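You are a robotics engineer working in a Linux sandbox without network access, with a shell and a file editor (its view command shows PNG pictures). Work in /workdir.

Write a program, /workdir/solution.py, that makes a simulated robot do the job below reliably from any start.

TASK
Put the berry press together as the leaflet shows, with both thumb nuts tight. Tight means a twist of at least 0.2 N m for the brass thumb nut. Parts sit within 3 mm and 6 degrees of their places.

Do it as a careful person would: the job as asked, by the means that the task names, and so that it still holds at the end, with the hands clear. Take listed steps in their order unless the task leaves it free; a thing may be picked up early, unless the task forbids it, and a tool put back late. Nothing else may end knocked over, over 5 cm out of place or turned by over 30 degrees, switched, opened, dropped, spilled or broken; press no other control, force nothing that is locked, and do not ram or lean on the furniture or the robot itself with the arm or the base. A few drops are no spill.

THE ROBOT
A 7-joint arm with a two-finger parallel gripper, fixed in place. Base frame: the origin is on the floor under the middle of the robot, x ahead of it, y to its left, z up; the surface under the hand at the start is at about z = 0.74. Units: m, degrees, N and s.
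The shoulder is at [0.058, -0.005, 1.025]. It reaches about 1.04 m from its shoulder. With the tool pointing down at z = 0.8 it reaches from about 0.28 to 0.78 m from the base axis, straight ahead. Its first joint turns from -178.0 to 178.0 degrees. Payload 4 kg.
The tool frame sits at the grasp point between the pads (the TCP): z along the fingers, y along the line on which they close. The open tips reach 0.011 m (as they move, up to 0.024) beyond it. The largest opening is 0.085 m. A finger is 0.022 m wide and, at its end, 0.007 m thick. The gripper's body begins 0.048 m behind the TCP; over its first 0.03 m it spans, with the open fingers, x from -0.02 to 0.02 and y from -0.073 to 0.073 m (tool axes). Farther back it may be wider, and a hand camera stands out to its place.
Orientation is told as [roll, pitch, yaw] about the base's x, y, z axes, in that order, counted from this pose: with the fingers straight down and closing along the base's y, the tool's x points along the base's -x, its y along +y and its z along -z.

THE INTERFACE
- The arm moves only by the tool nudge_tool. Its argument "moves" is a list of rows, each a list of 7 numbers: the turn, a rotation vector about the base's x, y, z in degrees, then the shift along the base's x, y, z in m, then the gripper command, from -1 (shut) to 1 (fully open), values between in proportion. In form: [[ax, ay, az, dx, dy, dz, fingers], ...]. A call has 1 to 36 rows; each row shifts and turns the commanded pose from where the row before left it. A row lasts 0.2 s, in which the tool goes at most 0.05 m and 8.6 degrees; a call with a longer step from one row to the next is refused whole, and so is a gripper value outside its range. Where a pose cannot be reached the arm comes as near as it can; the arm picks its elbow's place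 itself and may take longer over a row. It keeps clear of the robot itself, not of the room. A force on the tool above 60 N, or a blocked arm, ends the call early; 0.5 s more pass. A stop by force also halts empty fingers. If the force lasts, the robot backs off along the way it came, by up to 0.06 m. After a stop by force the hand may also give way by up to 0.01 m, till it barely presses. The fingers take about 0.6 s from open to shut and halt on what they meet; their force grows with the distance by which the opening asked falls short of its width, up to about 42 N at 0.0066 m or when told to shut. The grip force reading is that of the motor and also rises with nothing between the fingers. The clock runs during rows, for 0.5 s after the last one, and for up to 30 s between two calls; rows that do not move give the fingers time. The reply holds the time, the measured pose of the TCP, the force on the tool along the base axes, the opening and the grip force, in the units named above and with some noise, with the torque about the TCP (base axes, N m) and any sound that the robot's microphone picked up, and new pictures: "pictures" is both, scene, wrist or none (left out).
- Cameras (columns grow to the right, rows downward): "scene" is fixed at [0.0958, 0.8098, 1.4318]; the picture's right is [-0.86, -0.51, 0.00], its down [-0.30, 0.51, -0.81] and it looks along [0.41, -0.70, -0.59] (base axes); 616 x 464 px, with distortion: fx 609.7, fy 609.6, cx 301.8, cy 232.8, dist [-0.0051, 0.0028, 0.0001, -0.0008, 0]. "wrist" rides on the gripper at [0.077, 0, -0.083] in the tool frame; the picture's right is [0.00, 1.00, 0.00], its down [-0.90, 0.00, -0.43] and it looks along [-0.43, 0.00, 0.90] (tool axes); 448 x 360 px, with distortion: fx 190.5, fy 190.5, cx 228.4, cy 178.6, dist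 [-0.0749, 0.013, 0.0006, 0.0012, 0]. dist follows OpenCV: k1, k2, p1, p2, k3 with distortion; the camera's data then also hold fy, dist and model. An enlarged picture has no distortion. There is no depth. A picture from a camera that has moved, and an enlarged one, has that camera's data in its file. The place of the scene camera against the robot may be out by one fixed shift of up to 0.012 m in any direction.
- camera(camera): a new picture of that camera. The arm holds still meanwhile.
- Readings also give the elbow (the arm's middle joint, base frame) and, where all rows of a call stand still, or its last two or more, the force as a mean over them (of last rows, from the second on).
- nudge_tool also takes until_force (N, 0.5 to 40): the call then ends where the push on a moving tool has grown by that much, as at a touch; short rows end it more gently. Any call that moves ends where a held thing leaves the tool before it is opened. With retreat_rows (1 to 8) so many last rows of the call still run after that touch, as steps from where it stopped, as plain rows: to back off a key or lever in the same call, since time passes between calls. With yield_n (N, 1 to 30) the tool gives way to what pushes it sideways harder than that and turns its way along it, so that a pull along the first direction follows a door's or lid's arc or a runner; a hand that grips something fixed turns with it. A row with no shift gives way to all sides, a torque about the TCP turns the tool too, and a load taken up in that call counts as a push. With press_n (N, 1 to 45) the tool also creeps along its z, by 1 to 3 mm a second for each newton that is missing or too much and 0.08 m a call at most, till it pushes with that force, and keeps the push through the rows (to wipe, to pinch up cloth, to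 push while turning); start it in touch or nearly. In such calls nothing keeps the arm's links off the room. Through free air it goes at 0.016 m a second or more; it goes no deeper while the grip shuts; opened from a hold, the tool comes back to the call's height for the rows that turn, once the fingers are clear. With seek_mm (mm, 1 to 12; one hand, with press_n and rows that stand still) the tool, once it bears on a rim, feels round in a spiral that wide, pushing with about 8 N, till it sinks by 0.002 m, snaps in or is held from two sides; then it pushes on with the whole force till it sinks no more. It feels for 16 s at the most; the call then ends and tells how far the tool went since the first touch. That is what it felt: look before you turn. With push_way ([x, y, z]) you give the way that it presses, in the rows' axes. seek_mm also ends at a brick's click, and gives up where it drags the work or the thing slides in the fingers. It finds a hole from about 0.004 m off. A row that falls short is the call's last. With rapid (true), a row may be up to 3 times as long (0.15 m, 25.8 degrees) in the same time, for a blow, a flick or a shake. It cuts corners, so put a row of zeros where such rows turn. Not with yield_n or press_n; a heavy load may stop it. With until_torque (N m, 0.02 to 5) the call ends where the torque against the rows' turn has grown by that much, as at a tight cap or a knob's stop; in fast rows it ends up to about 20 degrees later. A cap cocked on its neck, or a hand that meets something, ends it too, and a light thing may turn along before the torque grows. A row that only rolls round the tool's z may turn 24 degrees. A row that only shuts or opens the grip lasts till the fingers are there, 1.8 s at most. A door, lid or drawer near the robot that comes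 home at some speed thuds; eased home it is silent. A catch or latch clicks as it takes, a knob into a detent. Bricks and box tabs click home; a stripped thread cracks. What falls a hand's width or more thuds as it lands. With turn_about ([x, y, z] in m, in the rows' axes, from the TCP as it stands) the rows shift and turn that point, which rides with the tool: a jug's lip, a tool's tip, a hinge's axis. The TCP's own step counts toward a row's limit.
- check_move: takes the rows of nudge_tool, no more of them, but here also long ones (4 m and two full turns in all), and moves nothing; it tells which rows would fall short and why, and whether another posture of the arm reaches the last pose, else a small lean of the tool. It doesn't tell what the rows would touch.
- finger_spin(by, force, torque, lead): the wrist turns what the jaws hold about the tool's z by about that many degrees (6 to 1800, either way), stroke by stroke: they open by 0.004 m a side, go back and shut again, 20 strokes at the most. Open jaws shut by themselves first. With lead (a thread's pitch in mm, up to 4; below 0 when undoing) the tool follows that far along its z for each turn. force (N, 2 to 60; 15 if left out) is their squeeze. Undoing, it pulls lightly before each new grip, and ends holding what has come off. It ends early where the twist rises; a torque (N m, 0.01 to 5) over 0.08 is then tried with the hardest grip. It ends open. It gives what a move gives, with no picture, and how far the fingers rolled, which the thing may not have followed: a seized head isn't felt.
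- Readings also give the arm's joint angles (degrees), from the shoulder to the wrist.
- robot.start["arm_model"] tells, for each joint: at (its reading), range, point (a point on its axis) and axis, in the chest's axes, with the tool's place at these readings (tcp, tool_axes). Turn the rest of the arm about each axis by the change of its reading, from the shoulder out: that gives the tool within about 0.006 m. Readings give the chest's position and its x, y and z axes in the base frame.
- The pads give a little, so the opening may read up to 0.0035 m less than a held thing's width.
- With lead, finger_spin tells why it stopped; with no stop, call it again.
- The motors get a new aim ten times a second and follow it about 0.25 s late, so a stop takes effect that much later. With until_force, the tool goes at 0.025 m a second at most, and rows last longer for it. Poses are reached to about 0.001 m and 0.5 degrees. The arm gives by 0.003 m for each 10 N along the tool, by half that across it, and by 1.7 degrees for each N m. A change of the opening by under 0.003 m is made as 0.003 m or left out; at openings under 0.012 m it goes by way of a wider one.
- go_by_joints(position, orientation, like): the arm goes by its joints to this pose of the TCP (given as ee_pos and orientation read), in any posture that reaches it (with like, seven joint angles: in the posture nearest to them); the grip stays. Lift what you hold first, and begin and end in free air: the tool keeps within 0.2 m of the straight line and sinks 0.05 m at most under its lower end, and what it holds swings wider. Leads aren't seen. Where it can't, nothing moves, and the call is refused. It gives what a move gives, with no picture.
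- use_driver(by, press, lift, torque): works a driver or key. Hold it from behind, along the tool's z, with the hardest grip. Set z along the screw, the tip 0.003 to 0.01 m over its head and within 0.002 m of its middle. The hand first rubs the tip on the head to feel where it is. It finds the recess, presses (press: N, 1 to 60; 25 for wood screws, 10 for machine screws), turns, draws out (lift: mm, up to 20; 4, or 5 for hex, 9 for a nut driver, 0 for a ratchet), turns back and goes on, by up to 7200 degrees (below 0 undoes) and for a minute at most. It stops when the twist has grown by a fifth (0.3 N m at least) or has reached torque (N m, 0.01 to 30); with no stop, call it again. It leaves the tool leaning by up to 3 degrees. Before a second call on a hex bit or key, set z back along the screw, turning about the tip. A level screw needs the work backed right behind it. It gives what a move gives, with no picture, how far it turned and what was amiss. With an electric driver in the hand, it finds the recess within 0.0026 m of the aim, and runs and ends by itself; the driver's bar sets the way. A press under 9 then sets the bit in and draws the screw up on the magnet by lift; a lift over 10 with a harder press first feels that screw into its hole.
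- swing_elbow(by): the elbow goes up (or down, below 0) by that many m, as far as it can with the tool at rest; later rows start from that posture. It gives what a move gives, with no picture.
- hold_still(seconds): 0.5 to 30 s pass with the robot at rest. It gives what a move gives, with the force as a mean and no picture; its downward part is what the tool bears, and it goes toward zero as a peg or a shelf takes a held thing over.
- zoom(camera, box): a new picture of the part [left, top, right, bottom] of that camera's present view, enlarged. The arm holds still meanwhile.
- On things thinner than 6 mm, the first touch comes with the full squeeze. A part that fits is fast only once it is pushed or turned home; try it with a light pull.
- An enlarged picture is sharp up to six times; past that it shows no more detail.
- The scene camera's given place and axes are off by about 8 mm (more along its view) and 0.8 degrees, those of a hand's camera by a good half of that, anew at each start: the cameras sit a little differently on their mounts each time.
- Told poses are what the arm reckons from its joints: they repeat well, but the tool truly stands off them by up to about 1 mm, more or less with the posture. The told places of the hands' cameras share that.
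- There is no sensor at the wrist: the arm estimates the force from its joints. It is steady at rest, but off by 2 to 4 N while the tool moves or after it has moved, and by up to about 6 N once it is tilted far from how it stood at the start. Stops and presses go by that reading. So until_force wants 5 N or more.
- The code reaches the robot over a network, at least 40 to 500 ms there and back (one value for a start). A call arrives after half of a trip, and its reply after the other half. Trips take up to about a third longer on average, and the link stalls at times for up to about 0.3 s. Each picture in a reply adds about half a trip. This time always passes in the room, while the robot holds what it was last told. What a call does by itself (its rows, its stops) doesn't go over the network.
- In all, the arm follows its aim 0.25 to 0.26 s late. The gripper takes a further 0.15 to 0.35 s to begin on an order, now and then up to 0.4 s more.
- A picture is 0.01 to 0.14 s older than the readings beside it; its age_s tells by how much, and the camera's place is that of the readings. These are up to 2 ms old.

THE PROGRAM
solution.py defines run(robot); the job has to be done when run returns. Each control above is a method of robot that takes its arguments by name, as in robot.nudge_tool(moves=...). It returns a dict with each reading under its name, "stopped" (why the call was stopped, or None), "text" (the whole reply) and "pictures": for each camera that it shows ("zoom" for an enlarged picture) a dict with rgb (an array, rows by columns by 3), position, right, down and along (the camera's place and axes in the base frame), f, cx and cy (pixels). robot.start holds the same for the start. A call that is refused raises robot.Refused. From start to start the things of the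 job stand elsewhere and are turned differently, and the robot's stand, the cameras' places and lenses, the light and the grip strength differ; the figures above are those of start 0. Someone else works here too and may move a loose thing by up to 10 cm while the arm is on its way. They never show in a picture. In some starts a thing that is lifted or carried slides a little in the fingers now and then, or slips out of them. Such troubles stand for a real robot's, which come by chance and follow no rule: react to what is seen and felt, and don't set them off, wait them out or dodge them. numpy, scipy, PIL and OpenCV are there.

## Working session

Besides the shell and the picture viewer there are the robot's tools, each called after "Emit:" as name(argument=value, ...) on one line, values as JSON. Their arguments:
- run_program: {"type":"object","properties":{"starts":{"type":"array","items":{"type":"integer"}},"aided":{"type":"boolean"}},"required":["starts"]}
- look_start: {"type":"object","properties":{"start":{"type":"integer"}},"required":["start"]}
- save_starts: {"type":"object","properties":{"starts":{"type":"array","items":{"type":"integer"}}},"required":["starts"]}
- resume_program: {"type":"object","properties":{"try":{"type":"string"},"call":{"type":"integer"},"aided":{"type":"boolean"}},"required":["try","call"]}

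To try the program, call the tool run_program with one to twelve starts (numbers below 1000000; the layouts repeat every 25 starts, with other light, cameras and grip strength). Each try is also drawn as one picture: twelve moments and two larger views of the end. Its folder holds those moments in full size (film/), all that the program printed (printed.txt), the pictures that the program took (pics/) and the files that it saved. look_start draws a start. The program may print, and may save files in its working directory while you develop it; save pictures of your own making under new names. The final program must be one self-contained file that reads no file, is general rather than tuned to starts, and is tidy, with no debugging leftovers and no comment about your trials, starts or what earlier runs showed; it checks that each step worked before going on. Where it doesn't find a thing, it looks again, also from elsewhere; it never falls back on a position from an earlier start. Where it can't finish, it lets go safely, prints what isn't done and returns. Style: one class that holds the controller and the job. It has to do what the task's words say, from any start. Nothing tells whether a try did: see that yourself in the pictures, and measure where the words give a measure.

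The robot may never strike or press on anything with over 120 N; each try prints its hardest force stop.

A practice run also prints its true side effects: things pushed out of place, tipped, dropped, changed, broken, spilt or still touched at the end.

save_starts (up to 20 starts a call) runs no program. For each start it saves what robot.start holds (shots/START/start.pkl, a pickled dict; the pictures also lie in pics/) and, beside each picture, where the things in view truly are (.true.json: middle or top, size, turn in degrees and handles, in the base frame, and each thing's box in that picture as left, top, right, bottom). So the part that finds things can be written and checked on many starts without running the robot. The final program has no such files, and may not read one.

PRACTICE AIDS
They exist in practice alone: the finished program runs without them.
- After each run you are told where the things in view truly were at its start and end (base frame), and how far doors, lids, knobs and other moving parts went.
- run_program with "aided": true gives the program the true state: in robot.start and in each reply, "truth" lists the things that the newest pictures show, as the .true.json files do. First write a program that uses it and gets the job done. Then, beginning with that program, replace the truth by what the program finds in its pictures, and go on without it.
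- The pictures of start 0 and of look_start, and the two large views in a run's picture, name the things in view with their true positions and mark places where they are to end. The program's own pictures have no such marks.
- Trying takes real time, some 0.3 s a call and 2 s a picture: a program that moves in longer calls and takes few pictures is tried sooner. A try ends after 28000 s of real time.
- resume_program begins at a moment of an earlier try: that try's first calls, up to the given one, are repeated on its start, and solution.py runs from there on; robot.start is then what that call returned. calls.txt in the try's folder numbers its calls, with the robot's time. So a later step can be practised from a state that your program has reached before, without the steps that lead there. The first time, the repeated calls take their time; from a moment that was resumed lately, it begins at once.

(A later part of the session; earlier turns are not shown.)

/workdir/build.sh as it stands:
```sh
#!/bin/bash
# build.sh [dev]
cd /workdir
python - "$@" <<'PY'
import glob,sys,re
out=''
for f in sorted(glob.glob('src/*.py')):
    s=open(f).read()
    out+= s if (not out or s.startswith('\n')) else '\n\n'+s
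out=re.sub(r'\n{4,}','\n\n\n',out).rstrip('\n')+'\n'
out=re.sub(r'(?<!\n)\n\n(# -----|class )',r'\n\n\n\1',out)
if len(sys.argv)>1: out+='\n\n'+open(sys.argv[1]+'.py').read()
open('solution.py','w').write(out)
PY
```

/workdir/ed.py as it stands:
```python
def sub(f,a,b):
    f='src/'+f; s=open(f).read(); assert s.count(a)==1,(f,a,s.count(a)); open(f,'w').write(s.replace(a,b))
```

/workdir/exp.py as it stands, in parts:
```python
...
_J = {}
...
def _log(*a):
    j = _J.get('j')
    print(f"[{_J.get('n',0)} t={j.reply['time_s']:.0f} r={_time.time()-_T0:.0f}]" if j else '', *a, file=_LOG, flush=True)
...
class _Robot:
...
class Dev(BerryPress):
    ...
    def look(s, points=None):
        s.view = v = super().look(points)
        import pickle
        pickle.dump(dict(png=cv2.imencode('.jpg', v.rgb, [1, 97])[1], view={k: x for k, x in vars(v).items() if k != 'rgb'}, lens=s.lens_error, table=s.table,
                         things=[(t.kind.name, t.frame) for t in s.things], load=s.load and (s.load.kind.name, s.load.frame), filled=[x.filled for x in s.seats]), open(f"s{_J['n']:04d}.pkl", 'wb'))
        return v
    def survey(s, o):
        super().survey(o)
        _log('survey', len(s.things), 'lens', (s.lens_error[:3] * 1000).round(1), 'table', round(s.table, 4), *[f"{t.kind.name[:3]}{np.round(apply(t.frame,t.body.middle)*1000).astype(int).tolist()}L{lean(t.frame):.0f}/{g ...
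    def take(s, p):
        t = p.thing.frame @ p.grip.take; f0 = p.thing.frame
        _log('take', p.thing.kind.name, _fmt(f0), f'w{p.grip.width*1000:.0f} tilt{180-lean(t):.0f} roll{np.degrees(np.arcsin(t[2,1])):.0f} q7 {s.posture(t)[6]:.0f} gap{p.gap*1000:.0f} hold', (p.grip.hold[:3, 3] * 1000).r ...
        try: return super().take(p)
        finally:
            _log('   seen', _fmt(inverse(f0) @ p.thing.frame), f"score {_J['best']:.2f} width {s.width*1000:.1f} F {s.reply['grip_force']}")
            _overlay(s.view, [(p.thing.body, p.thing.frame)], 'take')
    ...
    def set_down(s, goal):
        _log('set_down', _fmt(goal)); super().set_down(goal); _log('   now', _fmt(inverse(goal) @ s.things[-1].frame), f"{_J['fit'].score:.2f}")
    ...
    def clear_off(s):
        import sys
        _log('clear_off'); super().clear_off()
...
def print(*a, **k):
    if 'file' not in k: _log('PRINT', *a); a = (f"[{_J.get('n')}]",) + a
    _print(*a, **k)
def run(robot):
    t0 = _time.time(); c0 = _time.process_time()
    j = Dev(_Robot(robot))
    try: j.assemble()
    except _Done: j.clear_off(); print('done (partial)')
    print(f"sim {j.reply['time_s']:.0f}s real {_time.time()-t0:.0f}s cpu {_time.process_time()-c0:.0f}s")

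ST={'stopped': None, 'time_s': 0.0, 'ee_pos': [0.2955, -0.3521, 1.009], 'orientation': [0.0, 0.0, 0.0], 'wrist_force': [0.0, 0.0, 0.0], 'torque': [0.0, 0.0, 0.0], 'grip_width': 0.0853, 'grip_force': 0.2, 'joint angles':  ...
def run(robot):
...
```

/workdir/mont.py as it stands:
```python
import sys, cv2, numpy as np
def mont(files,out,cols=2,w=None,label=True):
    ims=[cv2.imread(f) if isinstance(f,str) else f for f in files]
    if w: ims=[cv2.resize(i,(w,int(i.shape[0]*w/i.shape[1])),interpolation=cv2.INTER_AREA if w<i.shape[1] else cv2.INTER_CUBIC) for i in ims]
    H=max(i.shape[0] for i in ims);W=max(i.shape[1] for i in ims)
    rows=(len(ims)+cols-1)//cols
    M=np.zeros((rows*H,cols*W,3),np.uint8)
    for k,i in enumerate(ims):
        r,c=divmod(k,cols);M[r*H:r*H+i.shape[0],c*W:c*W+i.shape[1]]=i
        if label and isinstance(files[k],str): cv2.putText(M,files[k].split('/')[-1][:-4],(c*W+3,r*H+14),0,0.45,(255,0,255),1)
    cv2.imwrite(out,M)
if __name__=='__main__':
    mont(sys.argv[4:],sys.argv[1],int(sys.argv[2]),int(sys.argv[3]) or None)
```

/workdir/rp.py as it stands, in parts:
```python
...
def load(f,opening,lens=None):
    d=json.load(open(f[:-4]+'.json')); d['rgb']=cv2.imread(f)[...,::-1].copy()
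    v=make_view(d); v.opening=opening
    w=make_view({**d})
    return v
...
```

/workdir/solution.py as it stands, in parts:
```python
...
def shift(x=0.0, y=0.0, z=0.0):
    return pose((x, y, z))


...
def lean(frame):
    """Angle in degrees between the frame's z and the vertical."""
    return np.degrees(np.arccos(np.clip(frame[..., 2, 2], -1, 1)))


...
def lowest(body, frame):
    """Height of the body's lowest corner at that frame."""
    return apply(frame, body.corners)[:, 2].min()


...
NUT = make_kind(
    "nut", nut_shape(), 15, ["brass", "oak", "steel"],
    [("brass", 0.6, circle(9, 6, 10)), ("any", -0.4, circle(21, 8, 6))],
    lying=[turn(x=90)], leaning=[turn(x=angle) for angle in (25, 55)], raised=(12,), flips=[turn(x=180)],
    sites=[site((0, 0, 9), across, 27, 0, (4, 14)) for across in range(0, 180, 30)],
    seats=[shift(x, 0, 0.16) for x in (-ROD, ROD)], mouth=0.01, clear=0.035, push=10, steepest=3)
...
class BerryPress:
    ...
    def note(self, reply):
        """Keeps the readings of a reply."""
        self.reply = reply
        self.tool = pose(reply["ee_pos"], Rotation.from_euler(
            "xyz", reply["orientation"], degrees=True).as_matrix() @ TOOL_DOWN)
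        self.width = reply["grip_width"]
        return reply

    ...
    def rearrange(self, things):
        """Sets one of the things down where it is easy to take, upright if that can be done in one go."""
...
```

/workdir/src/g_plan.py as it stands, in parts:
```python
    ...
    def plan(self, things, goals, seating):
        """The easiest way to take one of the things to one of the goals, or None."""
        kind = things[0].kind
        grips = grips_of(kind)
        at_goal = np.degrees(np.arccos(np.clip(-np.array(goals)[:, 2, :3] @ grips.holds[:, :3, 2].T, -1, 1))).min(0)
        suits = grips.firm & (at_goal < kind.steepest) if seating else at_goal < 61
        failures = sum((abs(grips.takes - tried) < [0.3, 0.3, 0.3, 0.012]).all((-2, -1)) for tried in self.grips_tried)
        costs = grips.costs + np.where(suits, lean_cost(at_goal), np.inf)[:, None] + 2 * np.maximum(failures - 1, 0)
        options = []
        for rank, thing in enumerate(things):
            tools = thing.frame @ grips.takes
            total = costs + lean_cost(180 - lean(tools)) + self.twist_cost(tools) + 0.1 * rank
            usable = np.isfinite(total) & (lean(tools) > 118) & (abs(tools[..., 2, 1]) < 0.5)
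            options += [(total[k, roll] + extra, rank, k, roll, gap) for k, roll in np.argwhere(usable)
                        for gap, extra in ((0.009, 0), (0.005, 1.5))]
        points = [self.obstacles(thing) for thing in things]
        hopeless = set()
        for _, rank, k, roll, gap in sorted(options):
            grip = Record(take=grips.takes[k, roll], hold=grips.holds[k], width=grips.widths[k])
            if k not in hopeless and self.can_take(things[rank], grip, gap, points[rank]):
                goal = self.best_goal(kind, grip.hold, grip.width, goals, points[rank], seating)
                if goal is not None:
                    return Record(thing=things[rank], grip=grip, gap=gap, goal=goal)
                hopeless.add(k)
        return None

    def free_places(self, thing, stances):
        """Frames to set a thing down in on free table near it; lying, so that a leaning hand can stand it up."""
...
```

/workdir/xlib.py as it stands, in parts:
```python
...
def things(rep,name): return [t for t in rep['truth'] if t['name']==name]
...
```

```bash
cd /workdir && cat > mkexp.py <<'E'
# mkexp.py START 'body'  -> exp.py (dev logger + original start readings + custom run)
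import pickle,sys,numpy as np
st=pickle.load(open(f'shots/{sys.argv[1]}/start.pkl','rb'))
st={k:v for k,v in st.items() if k not in('text','truth')}
for p in st['pictures'].values(): p['rgb']=list(p['rgb'].shape)
open('exp.py','w').write(open('dev.py').read()+f"\nST={st!r}\n"+'''def run(robot):
    for p in ST['pictures'].values(): p['rgb']=np.zeros(p['rgb'],np.uint8)
    r=_Robot(robot); now=r.start; r.start=ST
    j=Dev(r); j.note(now); j.aim=j.tool; j.opening=j.width
'''+sys.argv[2]+'\n')
E
python mkexp.py 3106 "    j.lens_error=np.array([0.00122196,-0.0027767,0.00095599,-0.01076436,0.00944682,0.00252987]); j.press=make_thing(PAN,shift(.586,-.069,.7397)@turn(z=8)); j.table=.7397; j.things=[j.press]
    j.table_top=cv2.convexHull(np.array([[.40,.33],[.38,-.37],[.75,-.56],[1,-.25],[1,.2]],np.float32))
    for s in j.seats[:11]+j.seats[12:]: j.mark(s,True)
    j.assemble()" && ./build.sh exp && python -c "import ast;ast.parse(open('solution.py').read())"; (python sim.py 0 1 2 3 5 6 8 9 10 14 16 17 18 > /tmp/sim_new.txt 2>&1 &)
```

```text
(no output)
```

Emit:
resume_program(try="037_start3106", call=305)

```text
start 3106: the program crashed; ended at 780 s after 0 calls; force stops 0; side effects: none; picture: runs/039_start3106/film.png
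truly, at the start (base frame, m): press pan middle [0.589, -0.08, 0.824], turned 8.0 degrees; oak stave middle [0.611, 0.314, 0.79], turned 57.0 degrees; oak stave middle [0.479, 0.245, 0.79], turned -137.0 degrees; oak stave middle [0.426, 0.283, 0.79], turned -33.0 degrees; oak stave middle [0.538, 0.3, 0.79], turned 173.0 degrees; oak stave middle [0.695, 0.084, 0.79], turned -7.0 degrees; oak stave middle [0.481, 0.13, 0.79], turned -136.0 degrees; oak stave middle [0.428, 0.127, 0.79], turned -147.0 degrees; oak stave middle [0.436, -0.003, 0.79], turned -123.0 degrees; steel hoop middle [0.458, -0.312, 0.748], turned -135.0 degrees; wooden plunger middle [0.716, 0.161, 0.791], turned 80.0 degrees; crossbar middle [0.707, -0.47, 0.769], turned -130.0 degrees; brass thumb nut middle [0.636, -0.237, 0.747], turned 143.0 degrees; brass thumb nut middle [0.699, -0.222, 0.747], turned 73.0 degrees; stave stand middle [0.55, 0.179, 0.752], turned -90.0 degrees; press leaflet middle [0.908, -0.061, 0.873], turned -96.0 degrees
truly, at the end (base frame, m): press pan middle [0.589, -0.08, 0.824], turned 8.0 degrees; oak stave middle [0.556, -0.113, 0.804], turned -37.0 degrees; oak stave middle [0.596, -0.123, 0.804], turned -172.0 degrees; oak stave middle [0.546, -0.039, 0.804], turned 53.0 degrees; oak stave middle [0.581, -0.018, 0.804], turned -172.0 degrees; oak stave middle [0.63, -0.103, 0.804], turned 53.0 degrees; oak stave middle [0.536, -0.079, 0.804], turned -82.0 degrees; oak stave middle [0.62, -0.029, 0.804], turned 143.0 degrees; oak stave middle [0.641, -0.064, 0.804], turned -82.0 degrees; steel hoop middle [0.589, -0.071, 0.844], turned -172.0 degrees; wooden plunger middle [0.588, -0.071, 0.829], turned 45.0 degrees; crossbar middle [0.589, -0.071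, 0.915], turned -172.0 degrees; brass thumb nut middle [0.565, -0.276, 0.747], turned 148.0 degrees; brass thumb nut middle [0.679, -0.058, 0.907], turned 48.0 degrees; press leaflet middle [0.908, -0.061, 0.873], turned -96.0 degrees
ode
  File "solution.py", line 1759, in <module>
    ST={'stopped': None, 'time_s': 0.0, 'ee_pos': [0.5235, -0.145, 1.0101], 'orientation': [0.0, 0.0, 0.1], 'wrist_force': [0.0, 0.0, 0.0], 'torque': [0.0, 0.0, 0.0], 'grip_width': 0.0853, 'grip_force': 0.0, 'joint angles': [8.1, 29.1, 41.8, 80.9, -19.4, 77.3, -145.5], 'elbow': [0.2669, 0.022, 1.39], 'chest position': [0.0, -0.0001, 1.0248], 'chest axes': [[1.0, 0.0004, 0.0], [-0.0004, 1.0, 0.0], [0.0, 0.0, 1.0]], 'pictures': {'scene': {'position': array([0.3715, 0.4731, 1.6938]), 'right': array([-0.9632, -0.2688,  0.    ]), 'down': array([-0.2326,  0.8332, -0.5016]), 'along': array([ 0.1349, -0.4832, -0.8651]), 'f': 483.3, 'cx': 301.8, 'cy': 232.8, 'fy': 483.1, 'dist': array([-0.0051,  0.0028,  0.0001, -0.0008,  0.    ]), 'model': 'radial', 'age_s': 0.047, 'rgb': [464, 616, 3]}, 'wrist': {'position': array([ 0.4461, -0.1462,  1.0927]), 'right': array([-0.0018,  1.    ,  0.0016]), 'down': array([9.024e-01, 9.000e-04, 4.307e-01]), 'along': array([ 0.4307,  0.0022, -0.9024]), 'f': 190.5, 'cx': 228.4, 'cy': 178.6, 'fy': 190.5, 'dist': array([-0.0749,  0.013 ,  0.0006,  0.0012,  0.    ]), 'model': 'radial', 'age_s': 0.053, 'rgb': [360, 448, 3]}}, 'arm_model': {'at': [8.05, 29.07, 41.83, 80.9, -19.45, 77.35, -145.53], 'range': [[-175.0, 175.0], [-126.0, 126.0], [-175.0, 175.0], [2.0, 145.0], [-175.0, 175.0], [-117.0, 117.0], [-175.0, 175.0]], 'point': [[0.06, 0.0, -0.1284], [0.0608, -0.0053, 0.0], [0.1629, 0.0027, 0.1839], [0.2671, 0.0222, 0.3657], [0.4379, -0.0874, 0.3179], [0.5233, -0.1456, 0.2947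], [0.5235, -0.1454, 0.1273]], 'axis': [[0.0, 0.0, 1.0], [-0.1401, 0.9901, 0.0], [-0.4811, -0.0681, -0.874], [0.4727, 0.8195, -0.324], [-0.8051, 0.5511, 0.2192], [0.565, 0.8251, 0.0009], [-0.0003, -0.0008, 1.0]], 'slides': [False, False, False, False, False, False, False], 'tcp': [0.5235, -0.1452, -0.0148], 'tool_axes': [[-1.0, -0.0012, -0.0003], [-0.0012, 1.0, 0.0008], [0.0003, 0.0008, -1.0]]}}
                                                                                                                                                                                                                                                                                                                                                                                                                                                                     ^^^^^
NameError: name 'array' is not defined. Did you forget to import 'array'?
```

```bash
cd /workdir && sed -i 's/f"\\nST={st!r}\\n"/f"\\narray=np.array\\nST={st!r}\\n"/' mkexp.py && grep -n "array=np" mkexp.py | cut -c1-120 && python mkexp.py 3106 "    j.lens_error=np.array([0.00122196,-0.0027767,0.00095599,-0.01076436,0.00944682,0.00252987]); j.press=make_thing(PAN,shift(.588,-.071,.7397)@turn(z=8)); j.table=.7397; j.things=[j.press]
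    j.table_top=cv2.convexHull(np.array([[.40,.33],[.38,-.37],[.75,-.56],[1,-.25],[1,.2]],np.float32))
    for s in j.seats[:11]+j.seats[12:]: j.mark(s,True)
    j.assemble()" && ./build.sh exp && (cd /tmp && python -c "exec(open('/workdir/solution.py').read()); print('loads')"); cat /tmp/sim_new.txt | cut -c1-260
```

```text
6:open('exp.py','w').write(open('dev.py').read()+f"\narray=np.array\nST={st!r}\n"+'''def run(robot):
[None] loads
0 26s st:w34t0z85 st:w34t0z85 st:w14t0z86 st:w14t0z86 st:w14t0z91 st:w14t0z80 st:w14t15z90 st:w14t15z90 ho:w12t0z27 pl:w23t15z96 cr:w25t15z29 nu:w27t0z27 nu:w27t0z27
1 29s st:w34t0z85 st:w34t0z85 st:w14t0z80 st:w14t0z86 st:w14t0z86 st:w14t0z86 st:w14t0z86 st:w14t15z90 ho:w12t0z27 pl:w23t0z96 cr:w25t30z31 nu:w27t0z27 nu:w27t30z32 >park0/t30 nu:w27t0z27
2 41s !reach[5, 14, 0, 93, 0, 73, 175] st:w34t0z85 st:w34t0z85 st:w14t0z80 st:w14t0z86 st:w14t0z86 st:w14t0z86 st:w14t15z80 st:w14t15z36 >park90/t15 st:w14t60z101 ho:w12t0z27 pl:w23t0z96 cr:w25t15z29 nu:w27t0z27 nu:w27t15z30 >park0/t15 nu:w27t0z27
3 25s drag st:w34t0z85 st:w34t0z90 st:w14t0z86 st:w14t0z86 st:w14t0z80 st:w14t0z80 st:w14t15z94 st:w14t0z86 ho:w12t0z27 pl:w23t0z96 cr:w25t15z29 nu:w27t0z27 nu:w27t0z27
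5 29s st:w34t0z85 st:w34t0z90 st:w14t0z86 st:w14t0z86 st:w14t0z80 st:w14t0z80 st:w14t15z90 st:w34t0z72 >park90/t0 st:w34t30z85 >park0/t60 st:w14t0z86 ho:w12t0z27 pl:w23t0z96 cr:w25t15z29 nu:w27t0z27 nu:w27t0z27
6 22s !reach[6, 12, 0, 88, 0, 79, 174] st:w34t0z85 st:w34t0z85 st:w14t0z86 st:w14t0z86 st:w14t0z86 st:w14t0z80 st:w14t0z86 st:w14t0z86 ho:w12t0z30 pl:w23t0z96 cr:w25t15r15z34 nu:w27t0z27 nu:w27t0z27
8 34s st:w34t0z85 st:w34t0z85 st:w14t0z80 st:w14t0z86 st:w14t0z86 st:w14t0z86 st:w14t8r-8z86 st:w34t0z72 >park90/t0 st:w34t45z76 >park0/t45 st:w14t0z80 ho:w12t0z30 pl:w23t15z96 cr:w25t15z29 nu:w27t0z27 nu:w27t0z27
9 32s st:w34t0z85 st:w34t0z85 st:w14t0z80 st:w14t0z86 st:w14t0z86 st:w14t0z86 st:w14t0z86 st:w34t0z56 >park90/t0 st:w34t30z85 >park0/t60 st:w14t0z80 ho:w12t0z30 pl:w23t0z96 cr:w25t30z31 nu:w27t0z27 nu:w27t0z27
10 35s drag st:w34t0z85 st:w34t0z85 st:w14t0z86 st:w14t0z86 st:w14t15z80g5 st:w14t8r-8z80 st:w14t45z85 >park0/t45 st:w14t0z86 st:w34t15z66 >park90/t15 st:w34t45z76 >park0/t45 st:w14t0z86 ho:w12t0z27 pl:w23t15z96 cr:w25t0z27 nu:w27t0z27 nu:w27t0z27
14 27s st:w34t0z85 st:w34t0z90 st:w14t0z86 st:w14t0z86 st:w14t0z80 st:w14t15z80 st:w14t15z90 st:w14t8r-8z86 ho:w12t0z27 pl:w23t0z96 cr:w25t0z30 nu:w27t0z27 nu:w27t0z27
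16 26s !reach[5, 12, 0, 86, 0, 82, 175] st:w34t0z85 st:w34t0z85 st:w14t0z91 st:w14t0z86 st:w14t0z86 st:w14t0z86 st:w14t0z86 st:w34t31r7z70 >park0/t60 st:w14t0z80 ho:w12t0z30 pl:w23t0z96 cr:w25t31r7z33 nu:w27t0z27 nu:w27t0z27
17 26s drag st:w34t0z85 st:w34t0z85 st:w14t0z86 st:w14t0z86 st:w14t0z91 st:w14t0z80 st:w14t0z86 st:w14t15z90g5 ho:w12t0z27 pl:w23t0z96 cr:w25t15z29 nu:w27t0z27 nu:w27t15z29 >park0/t15 nu:w27t0z27
18 33s drag st:w34t0z85 st:w34t0z85 st:w14t0z86 st:w14t0z86 st:w14t0z80 st:w14t0z80 st:w14t15z90 st:w34t30z78 >park0/t30 st:w14t0z86 ho:w12t0z27 pl:w23t15z96 cr:w25t0z27 nu:w27t0z27 nu:w27t15z29 >park0/t15 nu:w27t0z27
```

Emit:
resume_program(try="037_start3106", call=305)

```text
start 3106: the program ran to its end; ended at 1138 s after 96 calls; force stops 0; side effects: none; picture: runs/040_start3106/film.png
truly, at the start (base frame, m): press pan middle [0.589, -0.08, 0.824], turned 8.0 degrees; oak stave middle [0.611, 0.314, 0.79], turned 57.0 degrees; oak stave middle [0.479, 0.245, 0.79], turned -137.0 degrees; oak stave middle [0.426, 0.283, 0.79], turned -33.0 degrees; oak stave middle [0.538, 0.3, 0.79], turned 173.0 degrees; oak stave middle [0.695, 0.084, 0.79], turned -7.0 degrees; oak stave middle [0.481, 0.13, 0.79], turned -136.0 degrees; oak stave middle [0.428, 0.127, 0.79], turned -147.0 degrees; oak stave middle [0.436, -0.003, 0.79], turned -123.0 degrees; steel hoop middle [0.458, -0.312, 0.748], turned -135.0 degrees; wooden plunger middle [0.716, 0.161, 0.791], turned 80.0 degrees; crossbar middle [0.707, -0.47, 0.769], turned -130.0 degrees; brass thumb nut middle [0.636, -0.237, 0.747], turned 143.0 degrees; brass thumb nut middle [0.699, -0.222, 0.747], turned 73.0 degrees; stave stand middle [0.55, 0.179, 0.752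], turned -90.0 degrees; press leaflet middle [0.908, -0.061, 0.873], turned -96.0 degrees
truly, at the end (base frame, m): press pan middle [0.589, -0.08, 0.824], turned 8.0 degrees; oak stave middle [0.556, -0.113, 0.804], turned -37.0 degrees; oak stave middle [0.596, -0.123, 0.804], turned -172.0 degrees; oak stave middle [0.546, -0.039, 0.804], turned 53.0 degrees; oak stave middle [0.581, -0.018, 0.804], turned -172.0 degrees; oak stave middle [0.63, -0.103, 0.804], turned 53.0 degrees; oak stave middle [0.536, -0.079, 0.804], turned -82.0 degrees; oak stave middle [0.62, -0.029, 0.804], turned 143.0 degrees; oak stave middle [0.64, -0.064, 0.804], turned -82.0 degrees; steel hoop middle [0.588, -0.071, 0.844], turned -172.0 degrees; wooden plunger middle [0.588, -0.071, 0.829], turned 45.0 degrees; crossbar middle [0.589, -0.071, 0.915], turned -172.0 degrees; brass thumb nut middle [0.497, -0.084, 0.907], turned 34.0 degrees; brass thumb nut middle [0.679, -0.058, 0.907], turned 48.0 degrees; stave stand middle [0.55, 0.179, 0.752], turned -90.0 degrees
[96] The press is together and both nuts are tight.
```

```bash
cd /workdir && cut -c1-190 runs/040_start3106/log.txt; python - <<'E'
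import glob
from mont import mont
fs=sorted(glob.glob('runs/040_start3106/o*.jpg')); print(len(fs))
mont(fs[:12],'/tmp/m.png',4,400)
E
```

```text
[20 t=803 r=25] survey 4 lens [ 1.2 -2.8  1. ] table 0.7397 pan[588, -71, 842]L0/0.54 lea[909, -61, 871]L0/0.63 sta[549, 179, 752]L0/0.54 nut[564, -276, 745]L0/0.58
[20 t=803 r=25] take nut (563.8,-275.5,738.2 r[0.0, 0.0, -22.7]) w27 tilt0 roll0 q7 6 gap9 hold [ 0.  0. 31.]
[23 t=818 r=33]    seen (-0.3,-1.0,15.0 r[-179.9, -6.1, 0.0]) score 0.63 width 44.7 F 0.0
[23 t=818 r=33] take nut (563.1,-276.3,753.2 r[-177.6, 29.5, 0.0]) w27 tilt0 roll-0 q7 10 gap9 hold [ -0.   0. -13.]
[28 t=827 r=38]    seen (0.2,-0.0,-0.3 r[-0.0, -0.0, -1.0]) score 0.63 width 28.1 F 42.7
[28 t=827 r=38] set_down (561.5,-270.9,754.2 r[180.0, 0.0, 0.0])
[30 t=829 r=40]    load (0.8,1.3,-1.5 r[-0.0, 0.6, -0.0]) 0.73
[35 t=836 r=45]    now (0.1,-0.4,0.1 r[-0.0, 0.0, -0.5]) 0.64
[35 t=836 r=45] take nut (561.6,-270.5,754.1 r[180.0, 0.7, 0.0]) w27 tilt0 roll-0 q7 -1 gap9 hold [ -0.  -0. -13.]
[40 t=846 r=50]    seen (-0.0,-0.3,-0.1 r[-0.0, -0.0, -0.4]) score 0.64 width 28.1 F 42.2
[40 t=846 r=50] set_down (495.5,-265.6,754.2 r[180.0, 0.0, 0.0])
[42 t=848 r=53]    load (-0.2,1.2,-0.7 r[-0.2, 0.5, -0.0]) 0.74
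[47 t=854 r=57]    now (-1.3,-0.5,0.0 r[-0.0, 0.0, 0.2]) 0.66
[47 t=854 r=57] take nut (494.2,-265.0,754.2 r[180.0, -0.3, 0.0]) w27 tilt30 roll-0 q7 1 gap9 hold [  8.   5. -14.]
[52 t=864 r=62]    seen (0.9,0.5,-0.6 r[0.0, 0.0, -1.1]) score 0.67 width 28.1 F 43.2
[52 t=864 r=62] set_down (524.2,-325.5,753.1 r[110.2, 63.6, 127.3])
[54 t=872 r=69]    load (0.2,0.7,-2.1 r[-0.0, -0.2, -0.1]) 0.73
[59 t=878 r=73]    now (-0.2,2.4,1.0 r[-0.2, -0.1, 0.0]) 0.68
[59 t=878 r=73] take nut (526.2,-326.9,754.1 r[110.3, 63.4, 127.2]) w27 tilt30 roll-0 q7 43 gap9 hold [13.  8. 26.]
[64 t=890 r=79]    seen (0.0,-0.0,0.6 r[0.4, 0.2, 0.0]) score 0.71 width 27.5 F 43.5
[64 t=890 r=79] set_down (530.5,-321.9,739.7 r[0.0, 0.0, 180.0])
[66 t=896 r=86]    load (0.1,0.4,-0.5 r[0.1, 0.0, -0.0]) 0.73
[71 t=902 r=90]    now (-1.0,0.2,0.4 r[0.0, -0.0, 3.4]) 0.70
[71 t=902 r=90] take nut (531.5,-322.0,740.1 r[-0.0, -0.0, -176.6]) w27 tilt0 roll0 q7 8 gap9 hold [ 0.  0. 27.]
[76 t=915 r=96]    seen (0.1,0.1,0.1 r[-0.0, 0.0, -0.9]) score 0.74 width 27.5 F 42.3
[76 t=915 r=96] insert (-92.0,-0.0,160.0 r[0.0, -0.0, -165.0])
[78 t=923 r=104]    load (0.4,1.1,0.6 r[0.3, 0.5, 0.1]) 0.72
[78 t=923 r=104]    press (-0.4,-0.5,-0.8 r[-0.0, -0.0, -0.2]) 0.51
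[80 t=925 r=106]    load (-0.1,-0.1,0.2 r[0.1, 0.3, 0.0]) 0.73
[80 t=925 r=106]    press (0.3,0.7,-0.2 r[0.0, 0.0, 0.3]) 0.58
[81 t=926 r=107]    at (0.1,0.2,16.4 r[-0.1, -0.1, -0.1]) F [0.4, 0.8, -0.1]
[82 t=928 r=108]    at (0.1,0.5,14.2 r[-0.1, -0.1, -0.1]) F [0.6, 1.1, 0.1]
[83 t=929 r=110]    at (0.4,-0.1,9.1 r[-0.0, -0.1, -0.1]) F [-1.8, 0.3, 5.9]
[84 t=929 r=142]    finger_spin STOP None F [0.6, 1.0, 0.0] T [-0.05, 0.02, -0.15] w 0.0415 z 0.9341 240.0
[88 t=957 r=145]    press (-0.8,-0.1,0.0 r[0.0, 0.0, -0.6]) 0.53
[88 t=957 r=146]    seated nut (-1.5,0.2,0.7 r[-1.2, 1.4, 3.1]) z 168.2 0.70
[90 t=960 r=220]    finger_spin STOP None F [1.4, 0.2, 0.9] T [0.09, 0.12, -0.13] w 0.0415 z 0.9316 720.0
[91 t=1011 r=294]    finger_spin STOP None F [0.0, 1.4, 0.1] T [-0.02, 0.08, -0.21] w 0.0415 z 0.9288 720.0
[92 t=1070 r=363]    finger_spin STOP the twist at the wrist rose to the torque asked  F [0.8, 0.6, -0.5] T [-0.01, 0.19, -0.32] w 0.0415 z 0.9273 480.0
[93 t=1121 r=381]    finger_spin STOP the twist at the wrist rose to the torque asked  F [0.3, 1.4, 1.1] T [-0.09, 0.02, -0.25] w 0.0415 z 0.9274 1.0
[95 t=1136 r=382]    press (0.0,0.3,0.6 r[0.0, 0.0, 0.3]) 0.54
[95 t=1136 r=382]    seated nut (-0.2,-0.7,1.3 r[-0.3, 0.4, 3.8]) z 160.7 0.71
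[95 t=1136 r=382] clear_off
[96 t=1138 r=383] PRINT The press is together and both nuts are tight.
10
```

View /tmp/m.png

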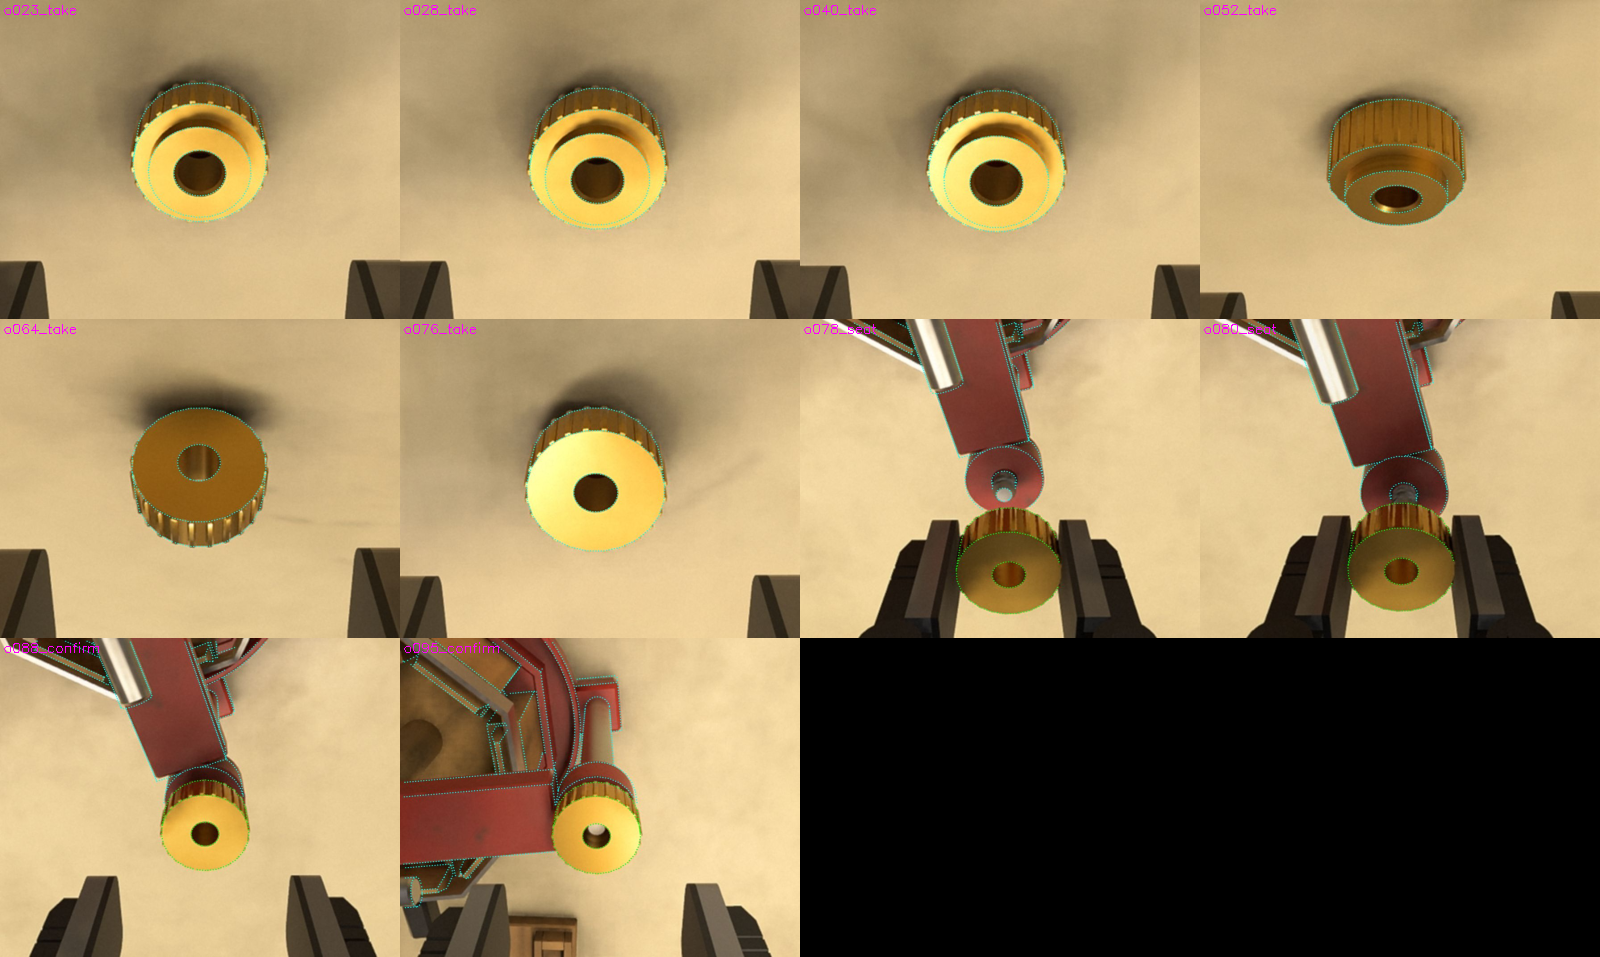

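```bash
cd /workdir && python - <<'E'
from ed import sub
sub('g_plan.py','''        for rank, thing in enumerate(things):
            tools =''','''        for rank, thing in enumerate(things):
            sunk = max(self.table - lowest(thing.body, thing.frame), 0)  # a measuring error
            thing.frame = shift(z=sunk) @ thing.frame
            tools =''')
open('exp.py','w').write(open('dev.py').read()+'''
def run(robot):
    j = Dev(_Robot(robot))
    j.survey(0)
    def truth(tag):
        j.look(); _log('TRUTH', tag, [(t['centre'], t['tilt']) for t in (_J.get('truth') or []) if 'nut' in t['name']])
    def tip(nut, stances):
        for _ in range(4):
            if abs(lean(nut.frame) - lean(stances[0])) < 20: return nut
            places = j.free_places(nut, stances)
            plan = places and j.plan([nut], places, False)
            if not plan:
                places = j.free_places(nut, NUT.rests[round(lean(nut.frame) / 90)]); plan = places and j.plan([nut], places, False)
            if not plan: raise RuntimeError('no plan to tip')
            if j.take(plan):
                j.places_used.append(plan.goal); j.set_down(plan.goal); nut = j.things[-1]
        return nut
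    for cycle in range(2):
        for k in range(2):
            try:
                nut = [t for t in j.things if t.kind is NUT][0]; j.places_used = []; j.grips_tried = []
                nut = tip(nut, NUT.rests[1])
                if (k + cycle) % 2 == 0 or cycle == 0: nut = tip(nut, NUT.rests[2])
                truth('spoilt')
            except RuntimeError as e:
                print('spoil trouble', e); j.clear_off(); j.survey(0)
        j.clear_off(); j.survey(0)
        _log('RECOVER')
        for k in range(2):
            j.places_used = []; j.grips_tried = []
            nut = [t for t in j.things if t.kind is NUT][0]; moves = 0
            try:
                for _ in range(8):
                    j.rearrange([nut])
                    if not any(t is nut for t in j.things):
                        nut = j.things[-1]; moves += 1
                        if lean(nut.frame) < 5: break
                truth('recovered'); print('cycle', cycle, 'nut', k, 'moves', moves, 'lean', round(lean(nut.frame)), [t['tilt'] for t in _J['truth'] if 'nut' in t['name']])
            except RuntimeError as e:
                print('recover trouble', e); j.clear_off(); j.survey(0)
    j.clear_off()
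''')
E
./build.sh exp && (cd /tmp && python -c "exec(open('/workdir/solution.py').read()); print('loads')")
```

```text
[None] loads
```

Emit:
run_program(starts=[3,9,14], aided=true)

```text
start 3: the program ran to its end; ended at 638 s after 295 calls; force stops 0; side effects: none; picture: runs/041_start3/film.png
truly, at the start (base frame, m): press pan middle [0.679, -0.126, 0.824], turned -4.0 degrees; oak stave middle [0.474, 0.257, 0.79], turned -169.0 degrees; oak stave middle [0.645, 0.264, 0.79], turned -101.0 degrees; oak stave middle [0.471, 0.212, 0.79], turned -144.0 degrees; oak stave middle [0.426, -0.042, 0.79], turned 111.0 degrees; oak stave middle [0.482, 0.129, 0.79], turned -86.0 degrees; oak stave middle [0.504, -0.067, 0.79], turned -13.0 degrees; oak stave middle [0.459, -0.148, 0.79], turned -54.0 degrees; oak stave middle [0.445, 0.086, 0.79], turned 178.0 degrees; steel hoop middle [0.422, -0.319, 0.748], turned -160.0 degrees; wooden plunger middle [0.695, 0.08, 0.791], turned 62.0 degrees; crossbar middle [0.732, -0.413, 0.769], turned -64.0 degrees; brass thumb nut middle [0.525, -0.466, 0.747], turned -45.0 degrees; brass thumb nut middle [0.534, -0.534, 0.747], turned -92.0 degrees
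truly, at the end (base frame, m): press pan middle [0.679, -0.126, 0.824], turned -4.0 degrees; oak stave middle [0.474, 0.257, 0.79], turned -169.0 degrees; oak stave middle [0.645, 0.264, 0.79], turned -101.0 degrees; oak stave middle [0.471, 0.212, 0.79], turned -144.0 degrees; oak stave middle [0.426, -0.042, 0.79], turned 111.0 degrees; oak stave middle [0.482, 0.129, 0.79], turned -86.0 degrees; oak stave middle [0.504, -0.067, 0.79], turned -13.0 degrees; oak stave middle [0.459, -0.148, 0.79], turned -54.0 degrees; oak stave middle [0.445, 0.086, 0.79], turned 178.0 degrees; steel hoop middle [0.422, -0.319, 0.748], turned -160.0 degrees; wooden plunger middle [0.695, 0.08, 0.791], turned 62.0 degrees; crossbar middle [0.732, -0.413, 0.769], turned -64.0 degrees; brass thumb nut middle [0.497, -0.426, 0.754], turned 152.0 degrees; brass thumb nut middle [0.587, -0.374, 0.754], turned -29.0 degrees
[69] spoil trouble the nut did not stay where it was set down
[126] recover trouble the nut did not stay where it was set down
[160] cycle 0 nut 1 moves 1 lean 0 [90, 0]
[167] spoil trouble the nut is no longer where it was
[249] recover trouble the nut did not stay where it was set down
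[273] recover trouble the nut is no longer where it was

start 9: the program ran to its end; ended at 572 s after 260 calls; force stops 0; side effects: none; picture: runs/041_start9/film.png
truly, at the start (base frame, m): press pan middle [0.681, 0.01, 0.824], turned -101.0 degrees; oak stave middle [0.438, 0.233, 0.79], turned 141.0 degrees; oak stave middle [0.675, 0.367, 0.747], turned -75.0 degrees; oak stave middle [0.623, 0.429, 0.79], turned -58.0 degrees; oak stave middle [0.426, 0.34, 0.79], turned 179.0 degrees; oak stave middle [0.459, 0.179, 0.79], turned 142.0 degrees; oak stave middle [0.429, 0.116, 0.79], turned -149.0 degrees; oak stave middle [0.509, 0.146, 0.79], turned -54.0 degrees; oak stave middle [0.48, 0.047, 0.79], turned -26.0 degrees; steel hoop middle [0.403, -0.14, 0.748], turned 63.0 degrees; wooden plunger middle [0.665, 0.207, 0.791], turned 76.0 degrees; crossbar middle [0.786, -0.326, 0.769], turned 104.0 degrees; brass thumb nut middle [0.45, -0.283, 0.747], turned -85.0 degrees; brass thumb nut middle [0.586, -0.335, 0.747], turned -56.0 degrees; stave stand middle [0.543, 0.29, 0.752], turned -89.0 degrees
truly, at the end (base frame, m): press pan middle [0.681, 0.01, 0.824], turned -101.0 degrees; oak stave middle [0.438, 0.233, 0.79], turned 141.0 degrees; oak stave middle [0.675, 0.367, 0.747], turned -75.0 degrees; oak stave middle [0.623, 0.429, 0.79], turned -58.0 degrees; oak stave middle [0.426, 0.34, 0.79], turned 179.0 degrees; oak stave middle [0.459, 0.179, 0.79], turned 142.0 degrees; oak stave middle [0.429, 0.116, 0.79], turned -149.0 degrees; oak stave middle [0.509, 0.146, 0.79], turned -54.0 degrees; oak stave middle [0.48, 0.047, 0.79], turned -26.0 degrees; steel hoop middle [0.403, -0.14, 0.748], turned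 63.0 degrees; wooden plunger middle [0.665, 0.207, 0.791], turned 76.0 degrees; crossbar middle [0.786, -0.326, 0.769], turned 104.0 degrees; brass thumb nut middle [0.46, -0.267, 0.754], turned 1.0 degrees; brass thumb nut middle [0.601, -0.323, 0.747], turned 60.0 degrees
[38] spoil trouble the nut slipped out of the fingers
[119] cycle 0 nut 0 moves 1 lean 0 [0, 180]
[148] cycle 0 nut 1 moves 2 lean 0 [0, 0]
[235] cycle 1 nut 0 moves 2 lean 0 [90, 0]
[238] recover trouble the nut is no longer where it was

start 14: the program ran to its end; ended at 656 s after 290 calls; force stops 0; side effects: none; picture: runs/041_start14/film.png
truly, at the start (base frame, m): press pan middle [0.621, 0.084, 0.824], turned -5.0 degrees; oak stave middle [0.52, 0.27, 0.802], turned 81.0 degrees; oak stave middle [0.63, 0.396, 0.79], turned -156.0 degrees; oak stave middle [0.443, 0.366, 0.79], turned -115.0 degrees; oak stave middle [0.566, 0.478, 0.79], turned -78.0 degrees; oak stave middle [0.787, 0.192, 0.79], turned 69.0 degrees; oak stave middle [0.464, 0.134, 0.79], turned 73.0 degrees; oak stave middle [0.474, 0.354, 0.79], turned 86.0 degrees; oak stave middle [0.714, 0.358, 0.79], turned -42.0 degrees; steel hoop middle [0.368, -0.08, 0.748], turned -68.0 degrees; wooden plunger middle [0.672, 0.264, 0.791], turned -70.0 degrees; crossbar middle [0.694, -0.272, 0.769], turned -111.0 degrees; brass thumb nut middle [0.578, -0.25, 0.747], turned -31.0 degrees; brass thumb nut middle [0.671, -0.077, 0.747], turned -4.0 degrees
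truly, at the end (base frame, m): press pan middle [0.621, 0.084, 0.824], turned -5.0 degrees; oak stave middle [0.52, 0.27, 0.802], turned 81.0 degrees; oak stave middle [0.63, 0.396, 0.79], turned -156.0 degrees; oak stave middle [0.443, 0.366, 0.79], turned -115.0 degrees; oak stave middle [0.566, 0.478, 0.79], turned -78.0 degrees; oak stave middle [0.787, 0.192, 0.79], turned 69.0 degrees; oak stave middle [0.464, 0.134, 0.79], turned 73.0 degrees; oak stave middle [0.474, 0.354, 0.79], turned 86.0 degrees; oak stave middle [0.714, 0.358, 0.79], turned -42.0 degrees; steel hoop middle [0.368, -0.08, 0.748], turned -68.0 degrees; wooden plunger middle [0.672, 0.264, 0.791], turned -70.0 degrees; crossbar middle [0.694, -0.272, 0.769], turned -111.0 degrees; brass thumb nut middle [0.574, -0.255, 0.754], turned 118.0 degrees; brass thumb nut middle [0.532, -0.141, 0.754], turned 149.0 degrees
[142] cycle 0 nut 0 moves 2 lean 0 [0, 180]
[170] cycle 0 nut 1 moves 2 lean 0 [0, 0]
[244] recover trouble the nut did not stay where it was set down
[268] recover trouble the nut is no longer where it was
```

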